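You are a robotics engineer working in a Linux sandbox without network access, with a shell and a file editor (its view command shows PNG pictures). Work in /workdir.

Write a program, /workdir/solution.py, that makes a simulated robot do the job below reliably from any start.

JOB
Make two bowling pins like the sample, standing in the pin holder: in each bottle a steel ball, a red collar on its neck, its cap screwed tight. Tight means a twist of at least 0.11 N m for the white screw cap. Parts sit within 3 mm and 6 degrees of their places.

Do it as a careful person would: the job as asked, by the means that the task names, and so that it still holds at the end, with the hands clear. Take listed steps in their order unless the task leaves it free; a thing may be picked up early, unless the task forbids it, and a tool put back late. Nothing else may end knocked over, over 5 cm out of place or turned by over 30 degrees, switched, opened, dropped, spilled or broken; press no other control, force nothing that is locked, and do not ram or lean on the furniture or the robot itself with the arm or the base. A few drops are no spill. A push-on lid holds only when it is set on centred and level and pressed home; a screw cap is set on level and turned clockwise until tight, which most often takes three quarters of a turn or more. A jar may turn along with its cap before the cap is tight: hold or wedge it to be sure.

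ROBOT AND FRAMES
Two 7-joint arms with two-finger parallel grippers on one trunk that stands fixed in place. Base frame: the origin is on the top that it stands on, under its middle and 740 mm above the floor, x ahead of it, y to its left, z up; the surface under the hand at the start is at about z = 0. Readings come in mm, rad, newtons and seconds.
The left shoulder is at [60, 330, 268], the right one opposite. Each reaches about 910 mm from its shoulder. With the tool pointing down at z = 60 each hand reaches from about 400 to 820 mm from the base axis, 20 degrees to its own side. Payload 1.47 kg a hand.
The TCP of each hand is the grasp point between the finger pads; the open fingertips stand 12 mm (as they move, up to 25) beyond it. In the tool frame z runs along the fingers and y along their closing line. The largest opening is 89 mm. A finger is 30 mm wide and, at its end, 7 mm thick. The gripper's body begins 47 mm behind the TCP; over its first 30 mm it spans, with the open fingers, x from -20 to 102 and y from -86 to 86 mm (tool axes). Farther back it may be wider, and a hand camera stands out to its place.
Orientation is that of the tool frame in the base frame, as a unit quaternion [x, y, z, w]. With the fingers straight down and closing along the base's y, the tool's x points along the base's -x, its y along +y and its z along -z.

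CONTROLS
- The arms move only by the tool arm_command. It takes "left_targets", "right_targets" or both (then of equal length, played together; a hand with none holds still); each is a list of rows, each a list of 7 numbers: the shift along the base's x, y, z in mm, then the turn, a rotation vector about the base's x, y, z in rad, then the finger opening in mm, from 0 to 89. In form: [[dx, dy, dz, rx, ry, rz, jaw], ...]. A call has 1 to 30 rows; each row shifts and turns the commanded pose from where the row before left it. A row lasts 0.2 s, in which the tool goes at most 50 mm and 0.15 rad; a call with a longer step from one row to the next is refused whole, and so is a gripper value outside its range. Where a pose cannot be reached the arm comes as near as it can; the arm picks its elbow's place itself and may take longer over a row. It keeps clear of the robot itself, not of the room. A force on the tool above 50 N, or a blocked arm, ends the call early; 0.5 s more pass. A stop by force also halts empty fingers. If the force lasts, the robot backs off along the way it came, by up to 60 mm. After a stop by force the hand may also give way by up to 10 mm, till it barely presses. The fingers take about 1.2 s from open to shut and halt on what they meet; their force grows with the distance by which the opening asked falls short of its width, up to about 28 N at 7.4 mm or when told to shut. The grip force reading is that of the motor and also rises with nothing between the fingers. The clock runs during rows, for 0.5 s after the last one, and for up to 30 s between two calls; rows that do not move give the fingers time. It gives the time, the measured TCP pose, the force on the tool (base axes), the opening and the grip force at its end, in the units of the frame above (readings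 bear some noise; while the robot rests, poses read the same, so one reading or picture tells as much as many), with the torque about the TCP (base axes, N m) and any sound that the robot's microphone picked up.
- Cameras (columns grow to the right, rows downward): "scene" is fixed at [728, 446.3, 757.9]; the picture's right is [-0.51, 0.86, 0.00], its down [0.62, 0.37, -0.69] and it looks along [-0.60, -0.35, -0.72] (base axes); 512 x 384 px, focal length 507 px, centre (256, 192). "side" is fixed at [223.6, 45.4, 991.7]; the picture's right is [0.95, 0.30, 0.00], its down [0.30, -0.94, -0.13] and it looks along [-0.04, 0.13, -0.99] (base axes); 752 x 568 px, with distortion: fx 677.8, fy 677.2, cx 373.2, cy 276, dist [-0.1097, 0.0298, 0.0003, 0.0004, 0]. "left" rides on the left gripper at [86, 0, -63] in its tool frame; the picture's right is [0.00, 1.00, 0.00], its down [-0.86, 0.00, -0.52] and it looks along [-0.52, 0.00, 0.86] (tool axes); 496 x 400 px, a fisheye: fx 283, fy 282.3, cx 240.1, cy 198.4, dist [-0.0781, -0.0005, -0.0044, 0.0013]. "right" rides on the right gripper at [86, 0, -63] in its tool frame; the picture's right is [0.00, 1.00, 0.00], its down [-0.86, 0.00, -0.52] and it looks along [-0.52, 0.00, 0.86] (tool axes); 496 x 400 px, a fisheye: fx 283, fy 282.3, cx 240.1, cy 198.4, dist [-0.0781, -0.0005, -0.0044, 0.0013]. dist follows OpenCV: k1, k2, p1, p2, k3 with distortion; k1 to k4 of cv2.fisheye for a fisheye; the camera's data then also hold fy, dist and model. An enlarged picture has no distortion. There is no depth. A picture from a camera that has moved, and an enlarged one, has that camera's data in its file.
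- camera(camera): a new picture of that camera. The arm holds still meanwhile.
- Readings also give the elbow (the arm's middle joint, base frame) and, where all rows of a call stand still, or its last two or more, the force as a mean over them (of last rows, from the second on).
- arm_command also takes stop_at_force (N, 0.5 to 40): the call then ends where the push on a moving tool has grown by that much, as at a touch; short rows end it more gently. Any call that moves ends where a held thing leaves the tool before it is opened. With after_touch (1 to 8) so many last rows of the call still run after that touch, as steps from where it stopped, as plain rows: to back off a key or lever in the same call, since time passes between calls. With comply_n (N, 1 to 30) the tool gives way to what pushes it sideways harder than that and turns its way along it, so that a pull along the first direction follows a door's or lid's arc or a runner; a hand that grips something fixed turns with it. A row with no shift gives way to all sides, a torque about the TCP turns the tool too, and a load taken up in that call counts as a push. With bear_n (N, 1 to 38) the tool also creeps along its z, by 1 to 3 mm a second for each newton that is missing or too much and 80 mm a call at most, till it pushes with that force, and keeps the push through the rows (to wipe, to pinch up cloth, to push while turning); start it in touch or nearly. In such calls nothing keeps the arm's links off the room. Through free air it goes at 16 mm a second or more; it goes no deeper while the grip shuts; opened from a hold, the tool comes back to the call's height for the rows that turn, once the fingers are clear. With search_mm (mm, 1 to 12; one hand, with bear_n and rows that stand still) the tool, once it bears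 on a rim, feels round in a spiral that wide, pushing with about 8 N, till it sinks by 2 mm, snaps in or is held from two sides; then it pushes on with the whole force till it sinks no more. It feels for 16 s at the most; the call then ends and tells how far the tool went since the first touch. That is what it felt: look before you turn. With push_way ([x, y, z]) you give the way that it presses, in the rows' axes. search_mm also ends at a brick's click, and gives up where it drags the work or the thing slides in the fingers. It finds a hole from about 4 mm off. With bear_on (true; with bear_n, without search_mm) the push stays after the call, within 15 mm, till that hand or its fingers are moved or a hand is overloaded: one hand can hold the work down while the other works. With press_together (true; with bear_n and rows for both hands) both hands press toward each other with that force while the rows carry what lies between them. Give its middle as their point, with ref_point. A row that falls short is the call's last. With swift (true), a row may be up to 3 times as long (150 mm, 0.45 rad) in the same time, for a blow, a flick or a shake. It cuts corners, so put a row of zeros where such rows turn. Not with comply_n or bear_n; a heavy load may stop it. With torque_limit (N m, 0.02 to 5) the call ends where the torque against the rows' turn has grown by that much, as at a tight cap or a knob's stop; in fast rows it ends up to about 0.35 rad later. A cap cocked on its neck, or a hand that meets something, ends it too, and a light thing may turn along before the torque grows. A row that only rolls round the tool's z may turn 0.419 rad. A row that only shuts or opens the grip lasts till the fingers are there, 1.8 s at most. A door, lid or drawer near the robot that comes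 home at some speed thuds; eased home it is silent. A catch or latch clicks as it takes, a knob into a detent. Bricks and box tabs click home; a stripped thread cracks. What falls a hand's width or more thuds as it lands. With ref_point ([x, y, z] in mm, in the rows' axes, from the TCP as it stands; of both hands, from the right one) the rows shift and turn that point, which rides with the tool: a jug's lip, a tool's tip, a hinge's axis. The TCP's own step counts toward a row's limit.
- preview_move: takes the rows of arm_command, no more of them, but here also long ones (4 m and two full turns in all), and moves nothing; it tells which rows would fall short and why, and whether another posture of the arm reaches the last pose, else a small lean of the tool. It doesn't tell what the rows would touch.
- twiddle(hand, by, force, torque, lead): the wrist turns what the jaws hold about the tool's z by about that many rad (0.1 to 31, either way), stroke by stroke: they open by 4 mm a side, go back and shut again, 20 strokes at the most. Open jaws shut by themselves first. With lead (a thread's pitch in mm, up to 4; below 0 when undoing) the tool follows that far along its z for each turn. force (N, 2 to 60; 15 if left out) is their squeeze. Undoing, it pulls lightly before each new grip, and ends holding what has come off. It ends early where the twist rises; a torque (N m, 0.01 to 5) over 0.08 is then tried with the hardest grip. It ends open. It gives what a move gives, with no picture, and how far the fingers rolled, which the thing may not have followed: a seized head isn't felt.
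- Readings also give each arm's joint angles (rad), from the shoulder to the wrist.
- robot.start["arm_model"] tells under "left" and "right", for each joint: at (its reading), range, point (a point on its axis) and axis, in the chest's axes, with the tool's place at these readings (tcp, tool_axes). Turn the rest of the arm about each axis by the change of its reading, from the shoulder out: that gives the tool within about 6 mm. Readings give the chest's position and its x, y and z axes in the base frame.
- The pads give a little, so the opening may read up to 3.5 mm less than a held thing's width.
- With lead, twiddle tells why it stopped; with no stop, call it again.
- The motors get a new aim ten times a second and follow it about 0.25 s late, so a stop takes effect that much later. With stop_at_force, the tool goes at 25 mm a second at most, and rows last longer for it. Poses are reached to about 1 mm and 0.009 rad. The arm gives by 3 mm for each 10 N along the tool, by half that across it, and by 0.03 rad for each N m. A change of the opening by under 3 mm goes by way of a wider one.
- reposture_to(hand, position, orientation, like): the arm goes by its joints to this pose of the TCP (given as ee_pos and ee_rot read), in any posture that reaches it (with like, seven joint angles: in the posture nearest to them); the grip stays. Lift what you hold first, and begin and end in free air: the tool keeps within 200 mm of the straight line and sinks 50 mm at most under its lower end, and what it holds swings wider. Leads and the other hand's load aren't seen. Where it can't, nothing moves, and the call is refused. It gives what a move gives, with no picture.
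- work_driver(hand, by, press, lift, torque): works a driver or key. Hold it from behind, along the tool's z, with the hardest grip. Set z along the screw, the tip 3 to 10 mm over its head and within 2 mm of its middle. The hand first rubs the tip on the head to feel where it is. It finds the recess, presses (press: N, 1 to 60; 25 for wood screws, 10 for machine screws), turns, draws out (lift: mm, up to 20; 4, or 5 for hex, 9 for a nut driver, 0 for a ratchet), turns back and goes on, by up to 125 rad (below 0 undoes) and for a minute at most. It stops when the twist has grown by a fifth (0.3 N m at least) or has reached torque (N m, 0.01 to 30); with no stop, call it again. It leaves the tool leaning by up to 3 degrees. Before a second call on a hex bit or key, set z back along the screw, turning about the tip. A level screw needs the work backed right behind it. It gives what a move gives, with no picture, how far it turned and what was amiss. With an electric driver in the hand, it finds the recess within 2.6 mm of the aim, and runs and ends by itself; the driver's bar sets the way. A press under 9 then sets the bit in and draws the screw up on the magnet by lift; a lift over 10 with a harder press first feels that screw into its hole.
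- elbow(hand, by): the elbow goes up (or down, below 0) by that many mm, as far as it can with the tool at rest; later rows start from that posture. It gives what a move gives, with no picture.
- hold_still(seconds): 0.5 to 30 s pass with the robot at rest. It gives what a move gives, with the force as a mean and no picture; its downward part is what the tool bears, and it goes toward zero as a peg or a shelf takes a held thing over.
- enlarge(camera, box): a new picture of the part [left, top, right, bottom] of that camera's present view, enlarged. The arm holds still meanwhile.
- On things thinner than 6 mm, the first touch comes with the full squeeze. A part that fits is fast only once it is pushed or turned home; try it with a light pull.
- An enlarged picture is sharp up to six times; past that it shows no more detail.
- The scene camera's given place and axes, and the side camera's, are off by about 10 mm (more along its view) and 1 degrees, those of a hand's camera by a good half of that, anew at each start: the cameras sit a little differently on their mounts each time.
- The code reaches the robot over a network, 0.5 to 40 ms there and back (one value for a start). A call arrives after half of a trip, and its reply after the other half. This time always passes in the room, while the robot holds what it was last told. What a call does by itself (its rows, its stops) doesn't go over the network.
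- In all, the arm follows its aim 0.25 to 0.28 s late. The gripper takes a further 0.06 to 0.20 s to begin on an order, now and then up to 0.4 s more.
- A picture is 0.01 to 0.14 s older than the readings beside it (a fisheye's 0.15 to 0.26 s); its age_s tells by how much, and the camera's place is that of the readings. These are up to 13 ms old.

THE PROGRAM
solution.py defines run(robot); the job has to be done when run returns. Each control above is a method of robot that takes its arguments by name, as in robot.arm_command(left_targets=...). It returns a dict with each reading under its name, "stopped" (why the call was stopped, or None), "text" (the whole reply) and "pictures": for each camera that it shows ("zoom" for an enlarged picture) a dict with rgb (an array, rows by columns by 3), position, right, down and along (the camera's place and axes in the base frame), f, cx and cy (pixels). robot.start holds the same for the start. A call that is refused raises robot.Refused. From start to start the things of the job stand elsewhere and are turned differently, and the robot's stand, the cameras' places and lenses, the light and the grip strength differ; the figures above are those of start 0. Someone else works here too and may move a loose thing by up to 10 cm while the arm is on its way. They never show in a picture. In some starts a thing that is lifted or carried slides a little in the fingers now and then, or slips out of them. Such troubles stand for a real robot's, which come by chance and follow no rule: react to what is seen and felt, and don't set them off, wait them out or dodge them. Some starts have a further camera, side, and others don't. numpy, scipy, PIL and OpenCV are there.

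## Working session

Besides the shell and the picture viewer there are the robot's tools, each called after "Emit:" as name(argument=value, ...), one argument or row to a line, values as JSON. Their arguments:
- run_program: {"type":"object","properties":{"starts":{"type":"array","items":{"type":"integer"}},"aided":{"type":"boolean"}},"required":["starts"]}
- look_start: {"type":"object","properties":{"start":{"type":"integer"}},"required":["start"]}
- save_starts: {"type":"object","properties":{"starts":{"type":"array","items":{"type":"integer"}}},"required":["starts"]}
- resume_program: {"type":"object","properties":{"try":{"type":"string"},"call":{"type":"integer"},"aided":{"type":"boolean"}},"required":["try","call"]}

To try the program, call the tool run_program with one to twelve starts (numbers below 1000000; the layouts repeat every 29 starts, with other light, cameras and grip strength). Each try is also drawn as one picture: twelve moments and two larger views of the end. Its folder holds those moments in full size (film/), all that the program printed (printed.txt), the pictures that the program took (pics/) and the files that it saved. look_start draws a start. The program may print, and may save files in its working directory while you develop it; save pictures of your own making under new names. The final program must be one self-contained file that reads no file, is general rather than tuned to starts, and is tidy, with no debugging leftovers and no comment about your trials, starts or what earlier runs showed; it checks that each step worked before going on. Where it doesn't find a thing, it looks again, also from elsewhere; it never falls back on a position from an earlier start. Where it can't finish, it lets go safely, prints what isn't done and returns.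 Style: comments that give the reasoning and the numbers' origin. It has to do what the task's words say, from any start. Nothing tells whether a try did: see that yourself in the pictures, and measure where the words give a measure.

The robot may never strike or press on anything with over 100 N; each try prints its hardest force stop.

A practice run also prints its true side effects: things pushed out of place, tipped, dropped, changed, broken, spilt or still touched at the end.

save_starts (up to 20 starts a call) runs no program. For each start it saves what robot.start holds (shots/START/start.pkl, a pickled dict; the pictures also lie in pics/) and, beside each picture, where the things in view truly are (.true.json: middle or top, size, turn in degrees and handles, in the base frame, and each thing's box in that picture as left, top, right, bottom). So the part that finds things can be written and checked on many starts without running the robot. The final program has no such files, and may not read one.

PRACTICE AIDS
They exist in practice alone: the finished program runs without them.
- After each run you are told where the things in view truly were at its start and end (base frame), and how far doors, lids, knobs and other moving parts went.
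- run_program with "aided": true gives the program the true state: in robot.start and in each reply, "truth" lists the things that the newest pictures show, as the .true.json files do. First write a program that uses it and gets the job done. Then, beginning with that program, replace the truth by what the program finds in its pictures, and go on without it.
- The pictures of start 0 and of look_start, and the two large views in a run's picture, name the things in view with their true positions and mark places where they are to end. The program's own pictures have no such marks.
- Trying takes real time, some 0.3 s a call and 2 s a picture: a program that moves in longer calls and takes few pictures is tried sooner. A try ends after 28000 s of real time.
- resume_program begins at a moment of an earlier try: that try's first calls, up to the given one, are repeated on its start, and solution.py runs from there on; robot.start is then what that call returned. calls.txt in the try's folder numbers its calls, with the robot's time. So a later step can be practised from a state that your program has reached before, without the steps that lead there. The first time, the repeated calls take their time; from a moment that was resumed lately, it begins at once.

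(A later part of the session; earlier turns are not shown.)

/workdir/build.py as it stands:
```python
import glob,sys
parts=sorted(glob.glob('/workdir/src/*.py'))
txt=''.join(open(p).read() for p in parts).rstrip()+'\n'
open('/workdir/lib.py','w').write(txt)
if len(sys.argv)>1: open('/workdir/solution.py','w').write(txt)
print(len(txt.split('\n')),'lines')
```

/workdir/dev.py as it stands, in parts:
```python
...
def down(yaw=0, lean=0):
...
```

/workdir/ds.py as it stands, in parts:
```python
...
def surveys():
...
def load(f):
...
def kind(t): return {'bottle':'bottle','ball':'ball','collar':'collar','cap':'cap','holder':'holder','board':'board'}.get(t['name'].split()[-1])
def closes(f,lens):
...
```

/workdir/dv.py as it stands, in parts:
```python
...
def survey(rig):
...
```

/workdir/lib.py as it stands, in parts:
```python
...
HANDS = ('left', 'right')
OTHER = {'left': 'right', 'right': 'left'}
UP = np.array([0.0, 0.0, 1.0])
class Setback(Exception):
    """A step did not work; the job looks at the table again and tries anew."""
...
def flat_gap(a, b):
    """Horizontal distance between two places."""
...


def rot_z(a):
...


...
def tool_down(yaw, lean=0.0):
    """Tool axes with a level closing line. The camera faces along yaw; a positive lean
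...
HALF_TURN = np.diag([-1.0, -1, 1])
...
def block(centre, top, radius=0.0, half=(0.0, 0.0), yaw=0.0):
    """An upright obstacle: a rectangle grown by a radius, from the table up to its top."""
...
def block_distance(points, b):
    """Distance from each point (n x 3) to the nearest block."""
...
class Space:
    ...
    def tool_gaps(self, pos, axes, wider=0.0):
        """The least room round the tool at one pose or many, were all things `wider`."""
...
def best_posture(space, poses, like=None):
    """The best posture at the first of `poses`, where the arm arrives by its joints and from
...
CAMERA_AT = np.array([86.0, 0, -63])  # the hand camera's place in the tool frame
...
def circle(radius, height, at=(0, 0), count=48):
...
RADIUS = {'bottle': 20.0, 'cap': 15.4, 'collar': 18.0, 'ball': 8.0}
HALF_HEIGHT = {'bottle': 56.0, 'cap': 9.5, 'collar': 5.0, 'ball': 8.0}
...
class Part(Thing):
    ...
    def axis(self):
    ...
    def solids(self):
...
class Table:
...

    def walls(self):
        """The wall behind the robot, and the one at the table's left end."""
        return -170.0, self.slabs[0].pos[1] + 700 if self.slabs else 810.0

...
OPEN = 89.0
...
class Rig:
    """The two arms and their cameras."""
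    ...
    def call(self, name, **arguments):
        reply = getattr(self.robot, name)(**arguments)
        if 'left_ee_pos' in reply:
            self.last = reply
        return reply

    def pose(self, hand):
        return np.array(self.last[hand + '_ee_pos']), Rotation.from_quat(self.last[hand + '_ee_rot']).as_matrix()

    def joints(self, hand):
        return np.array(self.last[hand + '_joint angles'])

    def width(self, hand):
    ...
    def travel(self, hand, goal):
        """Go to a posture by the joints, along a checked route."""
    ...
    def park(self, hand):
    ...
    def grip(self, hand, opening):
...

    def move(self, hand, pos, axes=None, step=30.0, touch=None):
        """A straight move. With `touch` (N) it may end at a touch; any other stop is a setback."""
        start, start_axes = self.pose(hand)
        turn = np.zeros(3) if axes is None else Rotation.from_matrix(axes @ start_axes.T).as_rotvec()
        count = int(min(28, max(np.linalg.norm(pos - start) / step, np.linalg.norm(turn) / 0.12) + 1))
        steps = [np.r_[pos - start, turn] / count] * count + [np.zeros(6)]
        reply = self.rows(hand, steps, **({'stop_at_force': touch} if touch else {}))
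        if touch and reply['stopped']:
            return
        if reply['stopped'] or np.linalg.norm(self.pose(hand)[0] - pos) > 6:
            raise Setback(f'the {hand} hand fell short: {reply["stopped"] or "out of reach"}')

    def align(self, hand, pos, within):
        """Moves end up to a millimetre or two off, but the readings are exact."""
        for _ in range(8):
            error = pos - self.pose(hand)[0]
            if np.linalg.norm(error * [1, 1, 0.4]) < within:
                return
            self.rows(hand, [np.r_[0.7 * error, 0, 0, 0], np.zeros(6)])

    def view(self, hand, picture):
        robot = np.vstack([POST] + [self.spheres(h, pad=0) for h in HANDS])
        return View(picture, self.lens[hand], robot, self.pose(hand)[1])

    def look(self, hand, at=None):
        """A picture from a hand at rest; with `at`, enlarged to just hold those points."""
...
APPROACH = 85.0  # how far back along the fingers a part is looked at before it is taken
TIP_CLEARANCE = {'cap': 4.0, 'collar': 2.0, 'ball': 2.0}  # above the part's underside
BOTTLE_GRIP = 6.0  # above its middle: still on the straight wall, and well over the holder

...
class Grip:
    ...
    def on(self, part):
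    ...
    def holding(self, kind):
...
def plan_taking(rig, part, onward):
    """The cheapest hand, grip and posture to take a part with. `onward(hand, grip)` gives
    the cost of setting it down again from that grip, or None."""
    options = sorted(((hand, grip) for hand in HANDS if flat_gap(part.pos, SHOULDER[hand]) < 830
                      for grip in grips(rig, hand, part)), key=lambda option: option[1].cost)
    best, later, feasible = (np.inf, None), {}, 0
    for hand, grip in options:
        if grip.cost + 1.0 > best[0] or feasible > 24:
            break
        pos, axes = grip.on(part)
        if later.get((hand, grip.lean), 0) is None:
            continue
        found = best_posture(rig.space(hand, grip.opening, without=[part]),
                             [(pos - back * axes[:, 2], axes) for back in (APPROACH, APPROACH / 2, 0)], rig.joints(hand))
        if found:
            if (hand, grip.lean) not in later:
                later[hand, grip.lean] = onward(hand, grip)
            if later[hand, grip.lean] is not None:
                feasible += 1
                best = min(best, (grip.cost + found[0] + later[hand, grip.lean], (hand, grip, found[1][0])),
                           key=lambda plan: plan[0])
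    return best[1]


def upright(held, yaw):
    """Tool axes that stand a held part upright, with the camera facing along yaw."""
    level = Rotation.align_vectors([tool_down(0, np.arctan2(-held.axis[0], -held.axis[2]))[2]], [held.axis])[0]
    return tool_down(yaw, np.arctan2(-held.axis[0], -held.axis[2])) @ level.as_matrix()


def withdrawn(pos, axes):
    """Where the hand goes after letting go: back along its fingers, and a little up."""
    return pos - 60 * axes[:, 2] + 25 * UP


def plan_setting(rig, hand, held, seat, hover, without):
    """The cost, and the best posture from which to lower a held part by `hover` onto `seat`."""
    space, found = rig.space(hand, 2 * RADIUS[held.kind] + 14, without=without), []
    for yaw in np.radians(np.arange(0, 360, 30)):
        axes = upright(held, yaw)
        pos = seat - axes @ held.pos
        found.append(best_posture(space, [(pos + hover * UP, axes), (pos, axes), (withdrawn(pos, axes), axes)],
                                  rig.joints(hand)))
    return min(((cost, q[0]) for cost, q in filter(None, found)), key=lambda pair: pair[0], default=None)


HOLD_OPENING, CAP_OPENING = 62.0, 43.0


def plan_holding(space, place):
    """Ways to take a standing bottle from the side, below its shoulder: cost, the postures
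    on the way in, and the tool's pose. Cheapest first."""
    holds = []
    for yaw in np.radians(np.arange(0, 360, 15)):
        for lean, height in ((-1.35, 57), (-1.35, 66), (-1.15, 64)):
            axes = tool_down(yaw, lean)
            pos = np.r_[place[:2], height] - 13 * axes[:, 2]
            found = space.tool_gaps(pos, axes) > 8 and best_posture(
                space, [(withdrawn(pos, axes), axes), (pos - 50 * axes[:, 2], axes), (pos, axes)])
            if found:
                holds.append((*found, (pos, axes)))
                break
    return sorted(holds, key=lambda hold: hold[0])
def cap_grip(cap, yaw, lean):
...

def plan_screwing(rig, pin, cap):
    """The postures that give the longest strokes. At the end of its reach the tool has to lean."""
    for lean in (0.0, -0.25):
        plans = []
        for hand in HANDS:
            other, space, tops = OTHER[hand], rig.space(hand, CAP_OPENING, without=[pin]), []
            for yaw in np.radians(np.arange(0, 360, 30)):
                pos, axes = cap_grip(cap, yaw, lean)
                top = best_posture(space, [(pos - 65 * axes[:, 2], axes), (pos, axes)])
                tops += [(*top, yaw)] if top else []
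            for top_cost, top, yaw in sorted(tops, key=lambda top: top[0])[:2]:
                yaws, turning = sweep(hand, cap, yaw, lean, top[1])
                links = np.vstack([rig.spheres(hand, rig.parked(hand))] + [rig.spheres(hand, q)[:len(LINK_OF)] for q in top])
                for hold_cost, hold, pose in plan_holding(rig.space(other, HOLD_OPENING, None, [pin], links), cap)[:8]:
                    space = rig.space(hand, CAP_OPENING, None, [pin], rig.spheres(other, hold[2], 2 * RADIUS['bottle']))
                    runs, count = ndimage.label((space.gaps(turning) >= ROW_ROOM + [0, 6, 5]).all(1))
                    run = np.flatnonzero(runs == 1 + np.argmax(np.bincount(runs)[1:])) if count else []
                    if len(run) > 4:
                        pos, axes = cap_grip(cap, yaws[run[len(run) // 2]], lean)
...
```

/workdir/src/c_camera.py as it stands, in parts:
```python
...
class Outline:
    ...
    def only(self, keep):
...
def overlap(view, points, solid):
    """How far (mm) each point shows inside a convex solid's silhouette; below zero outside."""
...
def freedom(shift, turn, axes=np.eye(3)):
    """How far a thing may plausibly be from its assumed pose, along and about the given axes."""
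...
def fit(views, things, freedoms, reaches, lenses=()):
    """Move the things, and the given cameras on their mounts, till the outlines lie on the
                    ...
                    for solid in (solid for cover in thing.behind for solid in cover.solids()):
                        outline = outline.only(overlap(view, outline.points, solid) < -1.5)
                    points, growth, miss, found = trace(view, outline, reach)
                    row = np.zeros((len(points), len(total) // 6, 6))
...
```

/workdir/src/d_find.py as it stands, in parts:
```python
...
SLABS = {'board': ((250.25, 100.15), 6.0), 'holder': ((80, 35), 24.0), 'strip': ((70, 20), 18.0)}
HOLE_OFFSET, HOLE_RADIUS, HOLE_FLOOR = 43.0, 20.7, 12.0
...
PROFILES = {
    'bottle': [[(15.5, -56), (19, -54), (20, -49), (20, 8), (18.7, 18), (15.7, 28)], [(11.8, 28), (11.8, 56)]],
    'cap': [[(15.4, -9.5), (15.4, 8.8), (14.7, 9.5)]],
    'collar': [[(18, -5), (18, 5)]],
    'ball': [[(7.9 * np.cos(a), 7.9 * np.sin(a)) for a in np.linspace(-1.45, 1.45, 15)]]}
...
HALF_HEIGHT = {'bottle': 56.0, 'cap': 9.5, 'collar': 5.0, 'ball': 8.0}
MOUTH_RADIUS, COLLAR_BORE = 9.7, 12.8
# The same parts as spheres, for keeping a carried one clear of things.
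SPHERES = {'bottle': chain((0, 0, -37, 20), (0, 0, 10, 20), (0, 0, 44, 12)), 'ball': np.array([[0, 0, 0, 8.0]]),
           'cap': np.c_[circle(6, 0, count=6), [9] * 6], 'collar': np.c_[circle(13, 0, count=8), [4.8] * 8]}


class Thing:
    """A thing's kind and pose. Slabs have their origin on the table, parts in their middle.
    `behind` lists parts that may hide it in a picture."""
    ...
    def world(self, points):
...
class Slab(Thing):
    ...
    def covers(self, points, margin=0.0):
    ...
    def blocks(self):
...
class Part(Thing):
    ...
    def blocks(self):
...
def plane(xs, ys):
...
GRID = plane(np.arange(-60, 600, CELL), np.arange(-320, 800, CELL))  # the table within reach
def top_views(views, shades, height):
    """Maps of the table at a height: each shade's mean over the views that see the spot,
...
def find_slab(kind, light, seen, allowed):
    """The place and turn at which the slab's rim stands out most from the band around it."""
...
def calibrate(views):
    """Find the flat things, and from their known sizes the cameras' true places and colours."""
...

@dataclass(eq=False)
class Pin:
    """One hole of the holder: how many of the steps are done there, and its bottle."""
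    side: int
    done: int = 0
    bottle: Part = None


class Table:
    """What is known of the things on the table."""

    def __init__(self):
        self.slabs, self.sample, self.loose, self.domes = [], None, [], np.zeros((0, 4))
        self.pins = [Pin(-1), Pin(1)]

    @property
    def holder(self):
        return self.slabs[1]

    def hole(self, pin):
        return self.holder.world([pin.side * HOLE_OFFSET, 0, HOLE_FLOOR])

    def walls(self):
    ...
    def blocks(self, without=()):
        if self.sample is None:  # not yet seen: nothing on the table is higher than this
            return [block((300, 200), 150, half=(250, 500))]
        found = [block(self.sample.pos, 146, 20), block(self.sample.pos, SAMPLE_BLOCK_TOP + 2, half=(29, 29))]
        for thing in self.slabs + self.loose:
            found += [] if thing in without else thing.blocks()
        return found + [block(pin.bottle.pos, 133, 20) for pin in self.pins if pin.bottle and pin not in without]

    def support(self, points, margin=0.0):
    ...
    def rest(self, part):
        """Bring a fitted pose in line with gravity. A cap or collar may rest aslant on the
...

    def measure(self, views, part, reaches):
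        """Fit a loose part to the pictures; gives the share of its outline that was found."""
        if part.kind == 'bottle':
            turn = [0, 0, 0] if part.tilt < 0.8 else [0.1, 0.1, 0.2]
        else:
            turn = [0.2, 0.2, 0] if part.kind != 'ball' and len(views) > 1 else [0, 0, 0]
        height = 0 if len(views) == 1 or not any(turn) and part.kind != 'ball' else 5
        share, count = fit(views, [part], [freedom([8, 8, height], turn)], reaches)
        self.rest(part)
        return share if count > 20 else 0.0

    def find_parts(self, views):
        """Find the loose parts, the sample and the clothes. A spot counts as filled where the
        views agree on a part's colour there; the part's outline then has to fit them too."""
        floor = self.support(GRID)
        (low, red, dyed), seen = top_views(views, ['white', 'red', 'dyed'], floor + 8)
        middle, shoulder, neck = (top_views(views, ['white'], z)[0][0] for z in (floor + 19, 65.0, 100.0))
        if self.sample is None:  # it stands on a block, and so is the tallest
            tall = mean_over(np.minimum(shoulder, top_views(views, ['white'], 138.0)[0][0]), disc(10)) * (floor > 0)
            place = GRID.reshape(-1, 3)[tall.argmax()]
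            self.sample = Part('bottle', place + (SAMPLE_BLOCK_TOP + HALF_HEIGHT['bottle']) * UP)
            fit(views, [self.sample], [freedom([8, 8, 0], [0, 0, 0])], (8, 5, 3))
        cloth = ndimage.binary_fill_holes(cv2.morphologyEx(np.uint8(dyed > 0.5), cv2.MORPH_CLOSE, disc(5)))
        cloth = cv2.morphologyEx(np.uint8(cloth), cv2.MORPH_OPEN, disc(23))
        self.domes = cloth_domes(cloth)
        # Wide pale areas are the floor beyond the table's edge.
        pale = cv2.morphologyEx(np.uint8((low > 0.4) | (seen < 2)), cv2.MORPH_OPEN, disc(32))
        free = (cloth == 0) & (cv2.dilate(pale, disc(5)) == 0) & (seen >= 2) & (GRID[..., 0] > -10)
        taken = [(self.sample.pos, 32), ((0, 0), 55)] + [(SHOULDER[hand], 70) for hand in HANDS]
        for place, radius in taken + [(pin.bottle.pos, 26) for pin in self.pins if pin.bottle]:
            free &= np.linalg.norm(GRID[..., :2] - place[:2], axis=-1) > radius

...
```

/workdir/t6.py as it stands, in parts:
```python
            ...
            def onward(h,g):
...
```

```bash
cd /workdir && export OMP_NUM_THREADS=1 OPENBLAS_NUM_THREADS=1; python3 - <<'EOF'
p='src/d_find.py'; s=open(p).read()
s=s.replace('''MOUTH_RADIUS, COLLAR_BORE = 9.7, 12.8
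''','''MOUTH_RADIUS, COLLAR_BORE = 9.7, 12.8
STEPS = ('bottle', 'ball', 'collar', 'cap')  # in the order in which they go in; then the cap is tightened
# Heights of a part's middle in the holder: where it first meets its place, and where it is home.
# The ball is let go in the mouth. A cap rests on the thread, and sinks as it is screwed on.
MEETS = {'bottle': 80.0, 'ball': 132.0, 'collar': 129.0, 'cap': 133.5}
HOME = {'bottle': 68.0, 'ball': 133.0, 'collar': 101.0, 'cap': 122.0}
TIGHT_CAP_HEIGHT = 117.5
''')
old=s[s.index('@dataclass(eq=False)'):s.index('class Table:')]
s=s.replace(old,'''@dataclass(eq=False)
class Pin:
    """One hole of the holder: where its axis meets the table, how many steps are done there,
    and how often the next one has failed."""
    side: int
    place: np.ndarray = None
    done: int = 0
    setbacks: int = 0

    def part(self, kind):
        tight = kind == 'cap' and self.done > len(STEPS)
        return Part(kind, self.place + (TIGHT_CAP_HEIGHT if tight else HOME[kind]) * UP)

    def parts(self):
        return [self.part(kind) for kind in STEPS[:self.done] if kind != 'ball']


''')
s=s.replace('''        self.pins = [Pin(-1), Pin(1)]
''','''        self.pins, self.known = [Pin(-1), Pin(1)], False
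''')
s=s.replace('''        return self.holder.world([pin.side * HOLE_OFFSET, 0, HOLE_FLOOR])
''','''        return self.holder.world([pin.side * HOLE_OFFSET, 0, 0])
''')
s=s.replace('''        if self.sample is None:  # not yet seen: nothing on the table is higher than this
''','''        if not self.known:  # nothing on the table is higher than the sample
''')
s=s.replace('''        for thing in self.slabs + self.loose:
            found += [] if thing in without else thing.blocks()
        return found + [block(pin.bottle.pos, 133, 20) for pin in self.pins if pin.bottle and pin not in without]
''','''        for thing in self.slabs + self.loose + [part for pin in self.pins if pin not in without for part in pin.parts()]:
            found += [] if thing in without else thing.blocks()
        return found

    def free_spots(self):
        """Places on the board with room for a hand, those that both hands reach best first."""
        board = self.slabs[0]
        spots = board.world(plane(np.arange(-210, 211, 30), np.arange(-60, 61, 30)).reshape(-1, 3))
        spots = spots[block_distance(spots, np.array(self.blocks([board]))) > 50] + SLABS['board'][1] * UP
        return sorted(spots, key=lambda spot: flat_gap(spot, (380, 120)))[:4]
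''')
old=s[s.index('    def measure(self'):s.index('    def find_parts')]
s=s.replace(old,'''    def measure(self, views, part, reaches):
        """Fit a loose part to the pictures; gives the share of its outline that was found.
        One picture alone does not tell the height or the slant."""
        several, lies = len(views) > 1, part.tilt > 0.8
        slant = 0.2 * (several and part.kind in ('cap', 'collar'))
        height = 5 * (several and part.kind != 'bottle')
        share, count = fit(views, [part], [freedom([8, 8, height], [slant, slant, 0.2 * lies])], reaches)
        if several:
            self.rest(part)
        return share if count > 20 else 0.0

    def update(self, views):
        """Take in a survey. After the first, the holder may have been moved, with or without its pins."""
        if not self.slabs:
            self.slabs = list(calibrate(views))
        else:
            self.holder.behind = [part for pin in self.pins for part in pin.parts()]
            flat = freedom([30, 30, 0], [0, 0, 0.1])
            if fit(views, [self.holder], [flat], (8, 5, 3, 2))[0] < 0.6:
                (light,), seen = top_views(views, ['log light'], SLABS['holder'][1])
                moved = find_slab('holder', light, seen, self.holder.covers(GRID, 100))
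                moved.axes = moved.axes @ (HALF_TURN if moved.axes[:, 0] @ self.holder.axes[:, 0] < 0 else np.eye(3))
                if fit(views, [moved], [flat], (8, 5, 3, 2))[0] < 0.4:
                    raise Setback('the holder was not found')
                self.slabs[1] = moved
        self.find_parts(views)
        self.known = True

''')
s=s.replace('''        cloth = ndimage.binary_fill_holes''','''        for pin in self.pins:
            pin.place = self.hole(pin)
            stands = shoulder[np.linalg.norm(GRID - pin.place, axis=-1) < 10].mean() > 0.6
            pin.done = max(1, pin.done) if stands else 0
        cloth = ndimage.binary_fill_holes''')
s=s.replace("taken + [(pin.bottle.pos, 26) for pin in self.pins if pin.bottle]","taken + [(pin.place, 26) for pin in self.pins if pin.done]")
open(p,'w').write(s)

p='src/c_camera.py'; s=open(p).read()
s=s.replace('''                        outline = outline.only(overlap(view, outline.points, solid) < -1.5)
''','''                        outline = outline.only((overlap(view, outline.points, solid) < -1.5)
                                               | (outline.points[:, 2] > solid[:, 2].max() + 1))
''')
open(p,'w').write(s)
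EOF
python3 build.py; cat > t5.py <<'EOF'
from ds import *
for f in surveys():
    s=f.split('start')[1].split('/')[0]
    if len(sys.argv)>1 and s not in sys.argv[1:]: continue
    views,truth,lens=load(f); t0=time.time(); tb=Table(); tb.update(views); T=[t for t in truth if kind(t) in PROFILES]; o=[]
    for p in tb.loose:
        t=min([t for t in T if kind(t)==p.kind] or [None],key=lambda t:np.linalg.norm(p.pos-t['centre']) if t else 0)
        if t is None or np.linalg.norm(p.pos-t['centre'])>8: o.append(f'FALSE {p.kind}{p.pos.round()}'); continue
        T.remove(t); tilt=np.degrees(p.tilt); e=flat_gap(p.pos,t['centre']); dz=p.pos[2]-t['centre'][2]
        if e>1.5 or abs(dz)>1.2 or (p.kind!='ball' and abs(tilt-t['tilt'])>3): o.append(f"{p.kind[:3]} e{e:.1f},{dz:.0f} t{tilt:.0f}:{t['tilt']}")
    t1=time.time()-t0; c=[]
    for e in closes(f,lens):
        P=min((p for p in tb.loose if p.kind==e['kind']),key=lambda p:flat_gap(p.pos,e['at']))
        p=Part(P.kind,P.pos,P.axes); sh=tb.measure([e['view']],p,(6,4,3,2)); d=flat_gap(p.pos,e['at'])
        fs=[]
        for sft in ((45,0,0),(0,45,0),(-45,0,0),(0,-45,0),(14,0,0),(0,14,0)):
            q=Part(P.kind,P.pos+sft,P.axes); x=tb.measure([e['view']],q,(6,4,3,2)); fs.append(x if flat_gap(q.pos,p.pos)>4 else 0)
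        c.append(f"{p.kind[:3]} {100*sh:.0f}/{100*max(fs):.0f} {d:.1f}")
    print(s,[p.done for p in tb.pins],'|'.join(o),'MISSED' if T else '',[(kind(t),t['centre']) for t in T] or '','%.0fs'%t1,' CLOSE','|'.join(c),flush=True)
EOF
(python3 t5.py 12 17 2 3 20 1 6 8 10 > /tmp/a.txt 2>&1 &) ; python3 t5.py 11 14 15 21 22 24 27 28 > /tmp/b.txt 2>&1; sleep 8; cat /tmp/a.txt /tmp/b.txt
```

```text
1261 lines
12 [0, 0] cap e2.0,-0 t0:0|bal e3.2,0 t0:0   10s  CLOSE 
17 [0, 0] bal e1.6,0 t0:0   10s  CLOSE 
2 [0, 0] bal e2.0,0 t0:129   10s  CLOSE 
20 [0, 0] bot e2.0,0 t0:0|bot e2.2,1 t90:90|col e1.5,0 t0:0|bal e1.8,0 t0:0   11s  CLOSE 
3 [0, 0] bot e1.5,0 t0:0   9s  CLOSE 
1 [0, 0] bal e1.7,0 t0:0   10s  CLOSE bot 100/9 1.3|cap 94/21 1.2|cap 99/32 1.4|bot 99/29 0.2|bal 88/33 0.6|col 82/0 0.8|bal 82/41 0.9
10 [0, 0] bot e1.7,0 t0:0   9s  CLOSE bal 65/30 2.5|col 79/0 0.4|bal 81/32 1.4|cap 99/14 2.7|bot 100/13 2.0|bot 97/22 2.3|cap 100/0 1.0
6 [0, 0] cap e1.6,-0 t0:0|bal e1.5,0 t0:0|bal e3.1,0 t0:0   9s  CLOSE col 89/0 0.7|cap 100/28 0.6|bot 100/23 1.2|bot 100/22 1.5|cap 100/12 1.5
8 [0, 0] bot e1.7,1 t90:90|col e1.6,0 t0:0|bal e1.8,0 t0:106   10s  CLOSE bal 80/27 0.4|col 81/0 1.1|cap 95/31 0.5|bot 99/20 1.6|col 97/0 1.6|bot 100/20 1.2
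11 [0, 0] cap e1.5,-0 t0:0   11s  CLOSE bot 100/23 1.7|col 86/0 0.5|cap 100/6 1.6|bot 100/13 2.6|cap 97/32 1.7
14 [0, 0] col e2.0,0 t0:0|col e1.7,0 t0:0   11s  CLOSE bot 100/18 0.6|bal 60/51 1.0|col 91/3 2.0|bal 69/31 0.6|col 79/2 1.9|cap 95/39 1.6|cap 100/94 1.3
15 [0, 0]    9s  CLOSE col 81/5 1.9|bot 100/28 1.3|bal 69/32 1.5|cap 99/31 2.0|cap 100/29 1.5
21 [0, 0] bal e2.1,0 t0:0   9s  CLOSE bal 84/28 1.5|col 96/4 2.4|cap 100/33 1.3|bot 98/19 0.4|bot 100/17 0.6|cap 100/4 0.2
22 [0, 0] bal e2.3,0 t0:0|bal e2.2,0 t0:0   9s  CLOSE bot 100/22 0.7|bal 55/35 1.0|col 75/1 0.8|bal 55/3 1.1|col 77/0 2.2|cap 100/4 1.2|bot 100/19 1.0|cap 95/33 0.8
24 [0, 0]    10s  CLOSE col 60/8 1.9|bal 82/38 0.7|col 71/0 0.9|bot 100/20 1.3|bal 85/9 1.2|bot 98/24 1.2
27 [0, 0] cap e1.7,-0 t13:15|col e1.7,0 t0:0|col e1.9,0 t0:0   9s  CLOSE col 85/0 3.2|bot 100/16 1.6|col 86/0 2.5|bot 100/17 1.7|cap 100/8 1.2
28 [0, 0]    9s  CLOSE bal 84/31 1.2|col 80/0 1.6|cap 100/25 0.9|bot 99/20 1.4|bot 84/37 1.7
```

```bash
cd /workdir && python3 - <<'EOF'
p='src/e_rig.py'; s=open(p).read()
s=s.replace('''        if 'left_ee_pos' in reply:
            self.last = reply
        return reply
''','''        if 'left_ee_pos' in reply:
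            self.last = reply
        for hand, part in self.held.items():
            if part and self.width(hand) < 0.9 * RADIUS[part.kind]:
                self.held[hand] = None
                raise Setback(f'the {part.kind} slipped out of the {hand} hand')
        return reply
''')
s=s.replace('''    def joints(self, hand):
''','''    def load(self, hand):
        """The held part, in the base frame."""
        (pos, axes), held = self.pose(hand), self.held[hand]
        return Part(held.kind, pos + axes @ held.pos, axes @ held.axes)

    def joints(self, hand):
''')
s=s.replace('''    def view(self, hand, picture):
''','''    def press(self, hand, force, down_to):
        """Creep straight down till the tool is at that height or bears on something."""
        for _ in range(8):
            before = self.pose(hand)[0][2]
            self.rows(hand, np.zeros((8, 6)), bear_n=force, push_way=[0, 0, -1])
            if not down_to < self.pose(hand)[0][2] < before - 1:
                return

    def view(self, hand, picture):
''')
open(p,'w').write(s)

p='src/f_plan.py'; s=open(p).read()
old=s[s.index('def upright('):s.index('HOLD_OPENING, CAP_OPENING')]
s=s.replace(old,'''def upright(held, yaw):
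    """Tool axes that stand a held part upright, with the camera facing along yaw."""
    return tool_down(yaw, np.arctan2(-held.axis[0], -held.axis[2]))


def withdrawn(pos, axes):
    """Where the hand goes after letting go: back along its fingers, and a little up."""
    return pos - 60 * axes[:, 2] + 25 * UP


def plan_setting(rig, hand, held, seat, hover, without):
    """The cost, and the best posture from which to lower a held part by `hover` onto `seat`."""
    space, found = rig.space(hand, 2 * RADIUS[held.kind] + RELEASE, without=without), []
    for yaw in np.radians(np.arange(0, 360, 30)):
        axes = upright(held, yaw)
        pos = seat - axes @ held.pos
        if held.kind != 'bottle' or space.tool_gaps(pos, axes) > 6:  # it may have slid in the fingers
            found.append(best_posture(space, [(pos + hover * UP, axes), (pos, axes), (withdrawn(pos, axes), axes)],
                                      rig.joints(hand)))
    return min(((cost, q[0]) for cost, q in filter(None, found)), key=lambda pair: pair[0], default=None)


def plan_looking(rig, point, lean, camera_height):
    """The hand and posture that best look at a point: straight down on it, or without a lean aslant."""
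    found = []
    for hand in HANDS:
        space = rig.space(hand, rig.width(hand))
        for yaw in np.radians(np.arange(0, 360, 30)):
            axes = tool_down(yaw, lean)
            pos = np.r_[point[:2], camera_height] - axes @ (CAMERA_AT * [bool(lean), 1, 1])
            best = best_posture(space, [(pos, axes)], rig.joints(hand))
            found += [(best[0] + flat_gap(rig.pose(hand)[0], point) / 200, hand, best[1][0])] if best else []
    if not found:
        raise Setback('no hand can look at the pin')
    return min(found, key=lambda way: way[0])[1:]


''')
s=s.replace("BOTTLE_GRIP = 6.0","RELEASE = 14.0  # how much wider than a part the fingers open to let go\nBOTTLE_GRIP = 6.0")
s=s.replace('''def plan_screwing(rig, pin, cap):
    """The postures that give the longest strokes. At the end of its reach the tool has to lean."""
''','''def plan_screwing(rig, pin):
    """The postures that give the longest strokes. At the end of its reach the tool has to lean."""
    cap = pin.part('cap').pos
''')
open(p,'w').write(s)
EOF
cat > src/g_job.py <<'EOF'
# ---------------------------------------------------------------- the job

# Where each hand looks from: the TCP's place, its yaw and its lean (degrees). Together they show
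# all the table within reach from several sides, also round the robot's foot and the post.
SURVEY = {
    'right': [((230, -20, 290), 0, 0), ((290, 40, 300), 80, -15), ((330, 120, 280), 180, 10), ((250, 150, 290), -90, -15)],
    'left': [((320, 250, 290), 0, -15), ((310, 380, 290), 60, 0), ((340, 470, 280), 180, 10), ((260, 520, 290), -90, -15)]}
LOOK_GAP = 32.0  # a held part is aimed from this far above its place, so that the camera sees both
TOUCH, BEARING = 6.0, 4.0  # N: well above the force readings' noise of 0.5 N, and moves nothing much
# N m. The task asks for 0.11; the torque readings scatter by 0.025, and the thread bears over 0.5.
TIGHT = 0.2
ZOOM_REACHES = (4, 2.5, 1.5, 0.8, 0.5)


class Job:
    def __init__(self, robot):
        self.table = Table()
        self.rig = Rig(robot, self.table)

    def survey(self, turn):
        """Look the table over with both hand cameras; `turn` varies the views of a later round."""
        rig, views = self.rig, []
        self.table.known = False
        for hand, stations in SURVEY.items():
            rig.park(OTHER[hand])
            space = rig.space(hand, rig.width(hand), rig.held[hand])
            found = [best_posture(space, [(np.array(place, float), tool_down(np.radians(yaw) + turn, np.radians(lean)))])
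                     for place, yaw, lean in stations]
            goals = [q[0] for _, q in filter(None, found)]
            while goals:
                rig.travel(hand, goals.pop(int(np.argmin([abs(q - rig.joints(hand)).max() for q in goals]))))
                views.append(rig.look(hand))
        self.table.update(views)

    def take(self, hand, grip, posture, part):
        """Go to a loose part, measure it from close by, and lift it."""
        rig = self.rig
        rig.park(OTHER[hand])
        rig.grip(hand, grip.opening)
        rig.travel(hand, posture)
        if self.table.measure([rig.look(hand)], part, (6, 4, 3, 2)) < 0.45:
            raise Setback(f'the {part.kind} is no longer where it was seen')
        pos, axes = grip.on(part)
        rig.move(hand, pos - (50 if part.kind != 'bottle' else 70) * axes[:, 2], axes)
        if not rig.feel(hand, pos - 2 * axes[:, 2], axes, TOUCH):
            raise Setback(f'the fingers met something on their way to the {part.kind}')
        rig.align(hand, pos, 0.7)
        held = grip.holding(part.kind)
        held.pos += (pos - rig.pose(hand)[0]) @ axes * [1, 0, 1]
        self.clasp(hand, part.kind)
        rig.held[hand] = held
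        self.table.loose.remove(part)
        rig.move(hand, pos + 25 * UP, step=10)
        rig.move(hand, pos + 15 * UP - APPROACH * axes[:, 2])

    def clasp(self, hand, kind):
        """Shut the fingers on a part; its width tells that they have it. The pads give by up to 3.5 mm."""
        self.rig.grip(hand, 0)
        if not -4.5 < self.rig.width(hand) - 2 * RADIUS[kind] < 2:
            raise Setback(f'the {hand} hand did not get hold of the {kind}')

    def let_go(self, hand):
        rig = self.rig
        rig.held[hand] = None
        pos, axes = rig.pose(hand)
        rig.grip(hand, rig.width(hand) + RELEASE)
        rig.move(hand, pos - 35 * axes[:, 2] + 4 * UP, step=12)
        rig.move(hand, withdrawn(pos, axes))

    def plan_aside(self, hand, held, without=()):
        """The cost and posture for standing a held part on a free spot, and that seat."""
        for spot in self.table.free_spots():
            seat = spot + HALF_HEIGHT[held.kind] * UP
            plan = plan_setting(self.rig, hand, held, seat + 2 * UP, 60, without)
            if plan:
                return *plan, seat
        return None

    def set_aside(self, hand):
        rig, held = self.rig, self.rig.held[hand]
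        plan = self.plan_aside(hand, held)
        if plan is None:
            raise Setback(f'there is no room to put the {held.kind} down')
        rig.park(OTHER[hand])
        rig.travel(hand, plan[1])
        pos = rig.pose(hand)[0] + plan[2] - rig.load(hand).pos
        rig.feel(hand, pos + 6 * UP, None, TOUCH)
        rig.press(hand, BEARING, pos[2] - 15)
        self.table.loose.append(Part(held.kind, np.r_[rig.load(hand).pos[:2], plan[2][2]]))
        self.let_go(hand)

    def fetch(self, kind, pin):
        """Take up a part of that kind, with a hand that can bring it to the pin. Where no grip
        allows that, the part or its nearest neighbour is first moved to a free spot."""
        rig, table = self.rig, self.table
        for _ in range(4):
            parts = sorted((part for part in table.loose if part.kind == kind), key=lambda part: -pin.side * table.side(part))
            if not parts:
                raise Setback(f'no {kind} was found')
            for part in parts:
                plan = plan_taking(rig, part, lambda hand, held: self.plan_fitting(hand, held, pin, [part]))
                if plan:
                    self.take(*plan, part)
                    return plan[0]
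            for part in sorted(table.loose, key=lambda other: flat_gap(other.pos, parts[0].pos))[:3]:
                plan = plan_taking(rig, part, lambda hand, held: self.plan_aside(hand, held, [part]))
                if plan:
                    self.take(*plan, part)
                    self.set_aside(plan[0])
                    break
        raise Setback(f'no hand can get at the {kind}')

    def plan_fitting(self, hand, held, pin, without=()):
        hover = MEETS[held.kind] + LOOK_GAP - HOME[held.kind]
        return plan_setting(self.rig, hand, held, pin.part(held.kind).pos, hover, [pin, *without])

    def locate(self, view, pin, covers=()):
        """Measure where a pin, or its empty hole, stands; parts that may hide it are given."""
        table = self.table
        old = table.holder if pin.done == 0 else pin.part('bottle')
        new = type(old)(old.kind, old.pos, old.axes)
        new.behind = [*covers, *(part for other in table.pins for part in other.parts()
                                 if other is not pin or part.kind != 'bottle')]
        share, count = fit([view], [new], [freedom([4, 4, 0], [0, 0, 0.02])], ZOOM_REACHES)
        if share < 0.4 or count < 30:
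            raise Setback(f'the {old.kind} is no longer where it was seen')
        if pin.done == 0:
            table.slabs[1] = new
        pin.place = table.hole(pin) if pin.done == 0 else new.pos * [1, 1, 0]

    def aim(self, hand, pin):
        """Measure the held part and its place in one picture, so that the camera's errors cancel.
        The pads centre a part between them; along them it may have shifted or tipped."""
        rig = self.rig
        part, (pos, axes) = rig.load(hand), rig.pose(hand)
        level = MEETS[part.kind] - HALF_HEIGHT[part.kind]
        view = rig.look(hand, np.vstack(part.solids() + [circle(26, z, pin.place) for z in (level, max(level - 35, 24))]))
        tip = 0.1 * (part.kind != 'ball')
        share, _ = fit([view], [part], [freedom([3, 0.3, 3], [0, tip, 0], axes)], ZOOM_REACHES)
        if share > 0.4:
            rig.held[hand] = Part(part.kind, (part.pos - pos) @ axes, axes.T @ part.axes)
        self.locate(view, pin, [rig.load(hand)])

    def fit_in(self, hand, pin):
        """Lower the held part to its place. The height at which it bears tells whether it went
        home; if not it is aimed anew, a little nearer or farther, which a picture tells least well."""
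        rig = self.rig
        kind, plan = rig.held[hand].kind, self.plan_fitting(hand, rig.held[hand], pin)
        if plan is None:
            raise Setback(f'the {hand} hand cannot bring the {kind} to its place')
        rig.travel(hand, plan[1])
        for nudge in (0, 0, 1.2, -1.2, 2.2, -2.2):
            self.aim(hand, pin)
            held, (above, axes) = rig.held[hand], rig.pose(hand)
            yaw = np.arctan2(-axes[0, 1], axes[1, 1])
            axes = upright(held, yaw)
            origin = pin.place - axes @ held.pos + nudge * rot_z(yaw)[:, 0]
            rig.move(hand, origin + (MEETS[kind] + 7) * UP, axes, step=15)
            rig.align(hand, origin + (MEETS[kind] + 4) * UP, 0.35)
            if kind == 'ball':
                rig.align(hand, origin + HOME[kind] * UP, 0.6)
            else:
                rig.press(hand, BEARING, origin[2] + HOME[kind] + 0.7)
            if rig.load(hand).pos[2] < HOME[kind] + 3:
                return self.let_go(hand)
            rig.move(hand, np.r_[rig.pose(hand)[0][:2], above[2]], step=12)
        raise Setback(f'the {kind} would not go into its place')

    def inspect(self, hand, pin, kind):
        """Look at what was put on a pin; gives that part as it sits, or None."""
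        expected = pin.part(kind)
        view = self.rig.look(hand, np.vstack([circle(24, z, pin.place) for z in (20 if kind == 'bottle' else 85, 145)]))
        found = []
        for height in {expected.pos[2], MEETS[kind]}:
            part = Part(kind, pin.place + height * UP)
            part.behind = [] if kind == 'cap' else pin.parts()
            share, count = fit([view], [part], [freedom([1, 1, 4], [0.05, 0.05, 0])], ZOOM_REACHES)
            found += [(share, part)] if share > 0.45 and count > 30 else []
        return max(found, key=lambda pair: pair[0])[1] if found else None

    def holds_ball(self, pin):
        """Look straight down the bottle's neck."""
        hand, posture = plan_looking(self.rig, pin.place, 0.26, 240)
        self.rig.park(OTHER[hand])
        self.rig.travel(hand, posture)
        view = self.rig.look(hand, circle(14, 124, pin.place))
        self.locate(view, pin)
        return True

    def is_home(self, pin, kind, hand=None):
        """Check a step by sight. A part that sits askew counts as a loose one, to be taken up again."""
        if kind == 'ball':
            return self.holds_ball(pin)
        if hand is None:
            hand, posture = plan_looking(self.rig, pin.place, 0, 265)
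            self.rig.park(OTHER[hand])
            self.rig.travel(hand, posture)
        part = self.inspect(hand, pin, kind)
        if part and np.linalg.norm(part.pos - pin.part(kind).pos) < 3.5 and part.tilt < 0.1:
            return True
        self.table.loose += [part] if part else []
        return False

    def twist(self, plan, pin):
        """The torque on the cap, as the mean of what both wrists feel."""
        last, other = self.rig.last, OTHER[plan.hand]
        about_axis = [last[hand + '_ft_torque'][2] + np.cross(self.rig.pose(hand)[0] - pin.place, last[hand + '_force'])[2] / 1000
                      for hand in (plan.hand, other)]
        return (about_axis[0] - about_axis[1]) / 2

    def turn(self, hand, pin, angle, step, **options):
        """Turn the tool about the pin's axis; gives the angle that it really turned by."""
        rig = self.rig
        (pos, axes), count = rig.pose(hand), int(np.ceil(abs(angle) / step))
        rig.rows(hand, [[0, 0, 0, 0, 0, angle / count]] * count + [np.zeros(6)],
                 ref_point=[*map(float, (pin.place - pos)[:2]), 0.0], **options)
        return Rotation.from_matrix(rig.pose(hand)[1] @ axes.T).as_rotvec()[2]

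    def screw(self, plan, pin):
        """Turn the cap clockwise, stroke by stroke, till it is tight."""
        rig, hand, (last, first) = self.rig, plan.hand, plan.yaws
        axes, turned = rig.pose(hand)[1], 0.0
        yaw = np.arctan2(-axes[0, 1], axes[1, 1])
        yaw += 2 * np.pi * np.round(((last + first) / 2 - yaw) / (2 * np.pi))
        if not rig.feel(hand, *cap_grip(pin.part('cap').pos, yaw, plan.lean), TOUCH):
            raise Setback('the fingers met something on their way to the cap')
        while turned < 20:  # the thread takes under two turns
            cap = pin.place + max(TIGHT_CAP_HEIGHT, HOME['cap'] - turned / 2) * UP  # 3.3 mm a turn
            rig.align(hand, cap_grip(cap, yaw, plan.lean)[0], 0.5)
            self.clasp(hand, 'cap')
            while yaw > last + 0.1:
                # Once the cap seats, the torque rises by about 0.5 N m a radian.
                angle, options = (0.08, {}) if self.twist(plan, pin) > 0.08 else (min(2.8, yaw - last), {'torque_limit': 0.1})
                made = self.turn(hand, pin, -angle, 0.14, bear_n=BEARING, push_way=[0, 0, -1], **options)
                yaw, turned = yaw + made, turned - made
                if self.twist(plan, pin) > TIGHT:
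                    rig.rows(hand, np.zeros((1, 6)))
                    if self.twist(plan, pin) > TIGHT - 0.03:
                        return
                if made > -0.02:
                    turned += 1
                    break
            rig.grip(hand, CAP_OPENING)
            yaw += self.turn(hand, pin, min(2.8, first - yaw), 0.14)
        raise Setback('the cap did not get tight')

    def tighten(self, pin):
        """One hand holds the bottle from the side while the other screws its cap down."""
        rig, plan = self.rig, plan_screwing(self.rig, pin)
        if plan is None:
            raise Setback('the hands cannot both get at the pin')
        hand, other, (pos, axes), planned = plan.hand, OTHER[plan.hand], plan.hold, pin.place
        whole = np.vstack([circle(24, z, pin.place) for z in (60, 135)])
        rig.park(hand)
        rig.grip(other, HOLD_OPENING)
        rig.travel(other, plan.beside)
        self.locate(rig.look(other, whole), pin)
        pos = pos + pin.place - planned
        rig.move(other, pos - 50 * axes[:, 2], axes)
        if not rig.feel(other, pos, axes, TOUCH):
            raise Setback('the fingers met something on their way to the bottle')
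        rig.align(other, pos, 0.5)
        self.clasp(other, 'bottle')
        rig.grip(hand, CAP_OPENING)
        rig.travel(hand, plan.above)
        cap = self.inspect(hand, pin, 'cap')
        if cap is None:
            raise Setback('the cap is no longer on the bottle')
        pin.place = cap.pos * [1, 1, 0]
        self.screw(plan, pin)
        rig.grip(hand, CAP_OPENING)
        top, top_axes = rig.pose(hand)
        rig.move(hand, top - 68 * top_axes[:, 2], step=15)
        cap = self.inspect(hand, pin, 'cap')
        rig.park(hand)
        rig.grip(other, HOLD_OPENING)
        rig.move(other, pos - 50 * axes[:, 2], step=15)
        rig.move(other, withdrawn(pos, axes))
        self.locate(rig.look(other, whole), pin)
        if cap is None or cap.pos[2] > TIGHT_CAP_HEIGHT + 2.2:
            raise Setback('the cap is not screwed right down')

    def advance(self, pin):
        """Do a pin's next step."""
        if pin.done == len(STEPS):
            self.tighten(pin)
        else:
            kind, table = STEPS[pin.done], self.table
            # A part that is missing after a setback may have ended in its place all the same.
            missing = sum(p.done <= pin.done for p in table.pins) > sum(part.kind == kind for part in table.loose)
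            if not (missing and pin.setbacks and self.is_home(pin, kind)):
                hand = self.fetch(kind, pin)
                self.fit_in(hand, pin)
                if not self.is_home(pin, kind, hand):
                    raise Setback(f'the {kind} does not sit in its place')
        pin.done, pin.setbacks = pin.done + 1, 0

    def back_off(self):
        """Get both hands away from the table: an empty one opens and backs out, a loaded one lifts."""
        rig = self.rig
        for hand in sorted(HANDS, key=lambda hand: -rig.pose(hand)[0][2]):
            pos, axes = rig.pose(hand)
            if pos[2] < 170 and rig.held[hand]:
                rig.feel(hand, pos + 50 * UP, None, 15)
            elif pos[2] < 170:
                if rig.jaw[hand] == 0:
                    rig.grip(hand, min(OPEN, rig.width(hand) + RELEASE))
                rig.feel(hand, pos - 60 * axes[:, 2], None, 15)
            rig.park(hand)

    def unfinished(self):
        return [pin for pin in self.table.pins if pin.done <= len(STEPS)]

    def work(self, attempt):
        """Survey the table and do all that is left, both pins step by step."""
        self.survey(0.45 * ((attempt + 1) % 3 - 1))
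        for hand in HANDS:
            if self.rig.held[hand]:
                self.set_aside(hand)
        while pins := [pin for pin in self.unfinished() if pin.setbacks < 4]:
            pin = min(pins, key=lambda pin: pin.done)
            try:
                self.advance(pin)
            except Setback:
                pin.setbacks += 1
                raise


def run(robot):
    job, finished = Job(robot), False
    for attempt in range(14):
        try:
            if attempt:
                job.back_off()
            if not finished:
                job.work(attempt)
                finished = True
            job.back_off()
            break
        except (Setback, robot.Refused) as setback:
            print('Setback:', setback)
    for pin in job.unfinished():
        left = [f'put the {kind} in' for kind in STEPS[pin.done:]] + ['tighten the cap']
        print('Not done for one pin:', ', '.join(left))
    if not job.unfinished():
        print('Both pins are made.')
EOF
python3 - <<'EOF'
p='/workdir/src/e_rig.py'; s=open(p).read()
old=s[s.index('    def move(self'):s.index('    def align(')]
s=s.replace(old,'''    def line(self, hand, pos, axes, step):
        start, start_axes = self.pose(hand)
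        turn = np.zeros(3) if axes is None else Rotation.from_matrix(axes @ start_axes.T).as_rotvec()
        count = int(min(28, max(np.linalg.norm(pos - start) / step, np.linalg.norm(turn) / 0.12) + 1))
        return [np.r_[pos - start, turn] / count] * count + [np.zeros(6)]

    def move(self, hand, pos, axes=None, step=30.0):
        """A straight move through free air."""
        reply = self.rows(hand, self.line(hand, pos, axes, step))
        if reply['stopped'] or np.linalg.norm(self.pose(hand)[0] - pos) > 6:
            raise Setback(f'the {hand} hand fell short: {reply["stopped"] or "out of reach"}')

    def feel(self, hand, pos, axes, force):
        """A slow straight move that ends at a touch; tells whether it got there."""
        self.rows(hand, self.line(hand, pos, axes, 4.5), stop_at_force=force)
        return np.linalg.norm(self.pose(hand)[0] - pos) < 4

''')
open(p,'w').write(s)
p='/workdir/src/f_plan.py'; s=open(p).read()
s=s.replace('''`onward(hand, grip)` gives
    the cost of setting it down again from that grip, or None."""''','''`onward(hand, held)` plans
    how to set it down again from that grip, and gives the cost first, or None."""''')
s=s.replace("later[hand, grip.lean] = onward(hand, grip)","later[hand, grip.lean] = onward(hand, grip.holding(part.kind))")
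s=s.replace("found[0] + later[hand, grip.lean], (hand","found[0] + later[hand, grip.lean][0], (hand")
open(p,'w').write(s)
p='/workdir/src/d_find.py'; s=open(p).read()
s=s.replace('''    def walls(self):''','''    def side(self, part):
        """How far a part lies along the row of the holes."""
        return (part.pos - self.holder.pos) @ self.holder.axes[:, 0]

    def walls(self):''')
open(p,'w').write(s)
EOF
cat > /workdir/devpatch.py <<'EOF'


# ================= development logging
import pickle as _pk, copy as _cp, traceback as _tb, os as _os
np.set_printoptions(precision=1, suppress=True, linewidth=200)
_LOG = open('log.txt', 'w'); _T0 = time.time(); _S = dict(rig=None, n=0, truth=None, calls=0, views={})
def _log(*a):
    print('%4.0f %4.0f #%d' % (time.time() - _T0, _S['rig'].last['t'] if _S['rig'] else 0, _S['calls']), *a, file=_LOG, flush=True)
_call = Rig.call
def _dcall(self, name, **k):
    _S['rig'] = self; _S['calls'] += 1
    try:
        r = _call(self, name, **k)
    except self.robot.Refused as e:
        _log('   REFUSED', name, str(e)[:200], np.round(k.get('like', 0), 2), 'from', self.joints(k.get('hand', 'left'))); raise
    except Setback:
        _log('   LOST', self.last['stopped'], self.last['text'][-300:]); raise
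    if r.get('truth'): _S['truth'] = r['truth']
    if name in ('camera', 'enlarge'): return r
    h = k.get('hand') or ('left' if 'left_targets' in k else 'right')
    extra = [l[:160] for l in r['text'].split('\n') if l and not l.startswith(('left_', 'right_', 'chest', 't:', 'stops so', 'hardest')) and 'joints allow' not in l]
    rows = k.get(h + '_targets', [])
    _log('     ', name[:3], h[0], len(rows), {a: b for a, b in k.items() if a in ('bear_n', 'stop_at_force', 'torque_limit')} or '', r[h + '_ee_pos'], 'F', r.get(h + '_mean force', r[h + '_force']),
         'Tz', r['left_ft_torque'][2], r['right_ft_torque'][2], 'w', r[h + '_gripper_width'], 'q7', r[h + '_joint angles'][6], r['stopped'] or '', extra or '')
    return r
Rig.call = _dcall
_view = Rig.view
def _dview(self, hand, picture):
    v = _view(self, hand, picture); _S['n'] += 1; v.n = _S['n']; v.truth = _S['truth']; v.hand = hand; v.tool = self.pose(hand)
    _os.makedirs('views', exist_ok=True)
    _pk.dump(dict(pic=picture, hand=hand, robot=v.robot, tool=v.tool, truth=v.truth, fix=v.lens.fix, wood=v.lens.wood, width=self.width(hand)), open('views/%03d.pkl' % v.n, 'wb'))
    return v
Rig.view = _dview
_fit = fit; _FITS = []
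def _d(t): return dict(kind=t.kind, pos=t.pos.copy(), axes=t.axes.copy(), behind=[_d(b) for b in t.behind if not b.behind])
def fit(views, things, freedoms, reaches, lenses=()):
    before = [_d(t) for t in things]
    r = _fit(views, things, freedoms, reaches, lenses)
    if len(views) == 1:
        t, v = things[0], views[0]
        T = [x for x in (v.truth or []) if x['name'].split()[-1] == t.kind]
        T = min(T, key=lambda x: np.linalg.norm(t.pos - x['centre'])) if T else None
        import sys as _sys
        who = _sys._getframe(1).f_code.co_name + '<' + _sys._getframe(2).f_code.co_name
        _log('   fit', who, 'v%d' % v.n, t.kind, '%.2f/%d' % r, t.pos, 'moved', t.pos - before[0]['pos'], 'tilt %.1f' % np.degrees(np.arccos(min(1, t.axes[2, 2]))), ('true', T['centre'], T['tilt']) if T else '')
        _FITS.append(dict(n=v.n, who=who, before=before[0], after=_d(t), free=freedoms[0], result=r)); _pk.dump(_FITS, open('fits.pkl', 'wb'))
    return r
def _wrap(cls, name):
    f = getattr(cls, name)
    def g(self, *a, **k):
        _log(name, *[x if isinstance(x, (str, int, float)) else (x.kind, x.pos.round().tolist()) if isinstance(x, Thing) else 'pin%d:%d' % (x.side, x.done) if isinstance(x, Pin)
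                     else 'lean %.0f open %.0f cost %.1f' % (np.degrees(x.lean), x.opening, x.cost) if isinstance(x, Grip) else (x.hand, x.lean, x.yaws) if isinstance(x, Screwing) else '' for x in a])
        try: r = f(self, *a, **k)
        except Setback as e:
            _log('SETBACK in', name, e); raise
        if name == 'survey':
            _log(' found', [(p.kind[:3], p.pos.round().tolist(), round(np.degrees(p.tilt))) for p in self.table.loose], [p.done for p in self.table.pins], self.table.holder.pos)
        return r
    setattr(cls, name, g)
for _n in ('survey', 'take', 'set_aside', 'fit_in', 'is_home', 'tighten', 'screw', 'back_off', 'advance'): _wrap(Job, _n)
EOF
cat > /workdir/build.py <<'EOF'
import glob,sys
parts=sorted(glob.glob('/workdir/src/*.py'))
txt=''.join(open(p).read().rstrip()+'\n\n\n' for p in parts).rstrip()+'\n'
open('/workdir/lib.py','w').write(txt)
if len(sys.argv)>1: open('/workdir/solution.py','w').write(txt+(open('/workdir/devpatch.py').read() if sys.argv[1]=='dev' else ''))
print(len(txt.split('\n')),'lines')
EOF
cd /workdir; python3 build.py dev; python3 -m pyflakes lib.py 2>&1 | head
```

```text
1652 lines
python3.13: No module named pyflakes
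```

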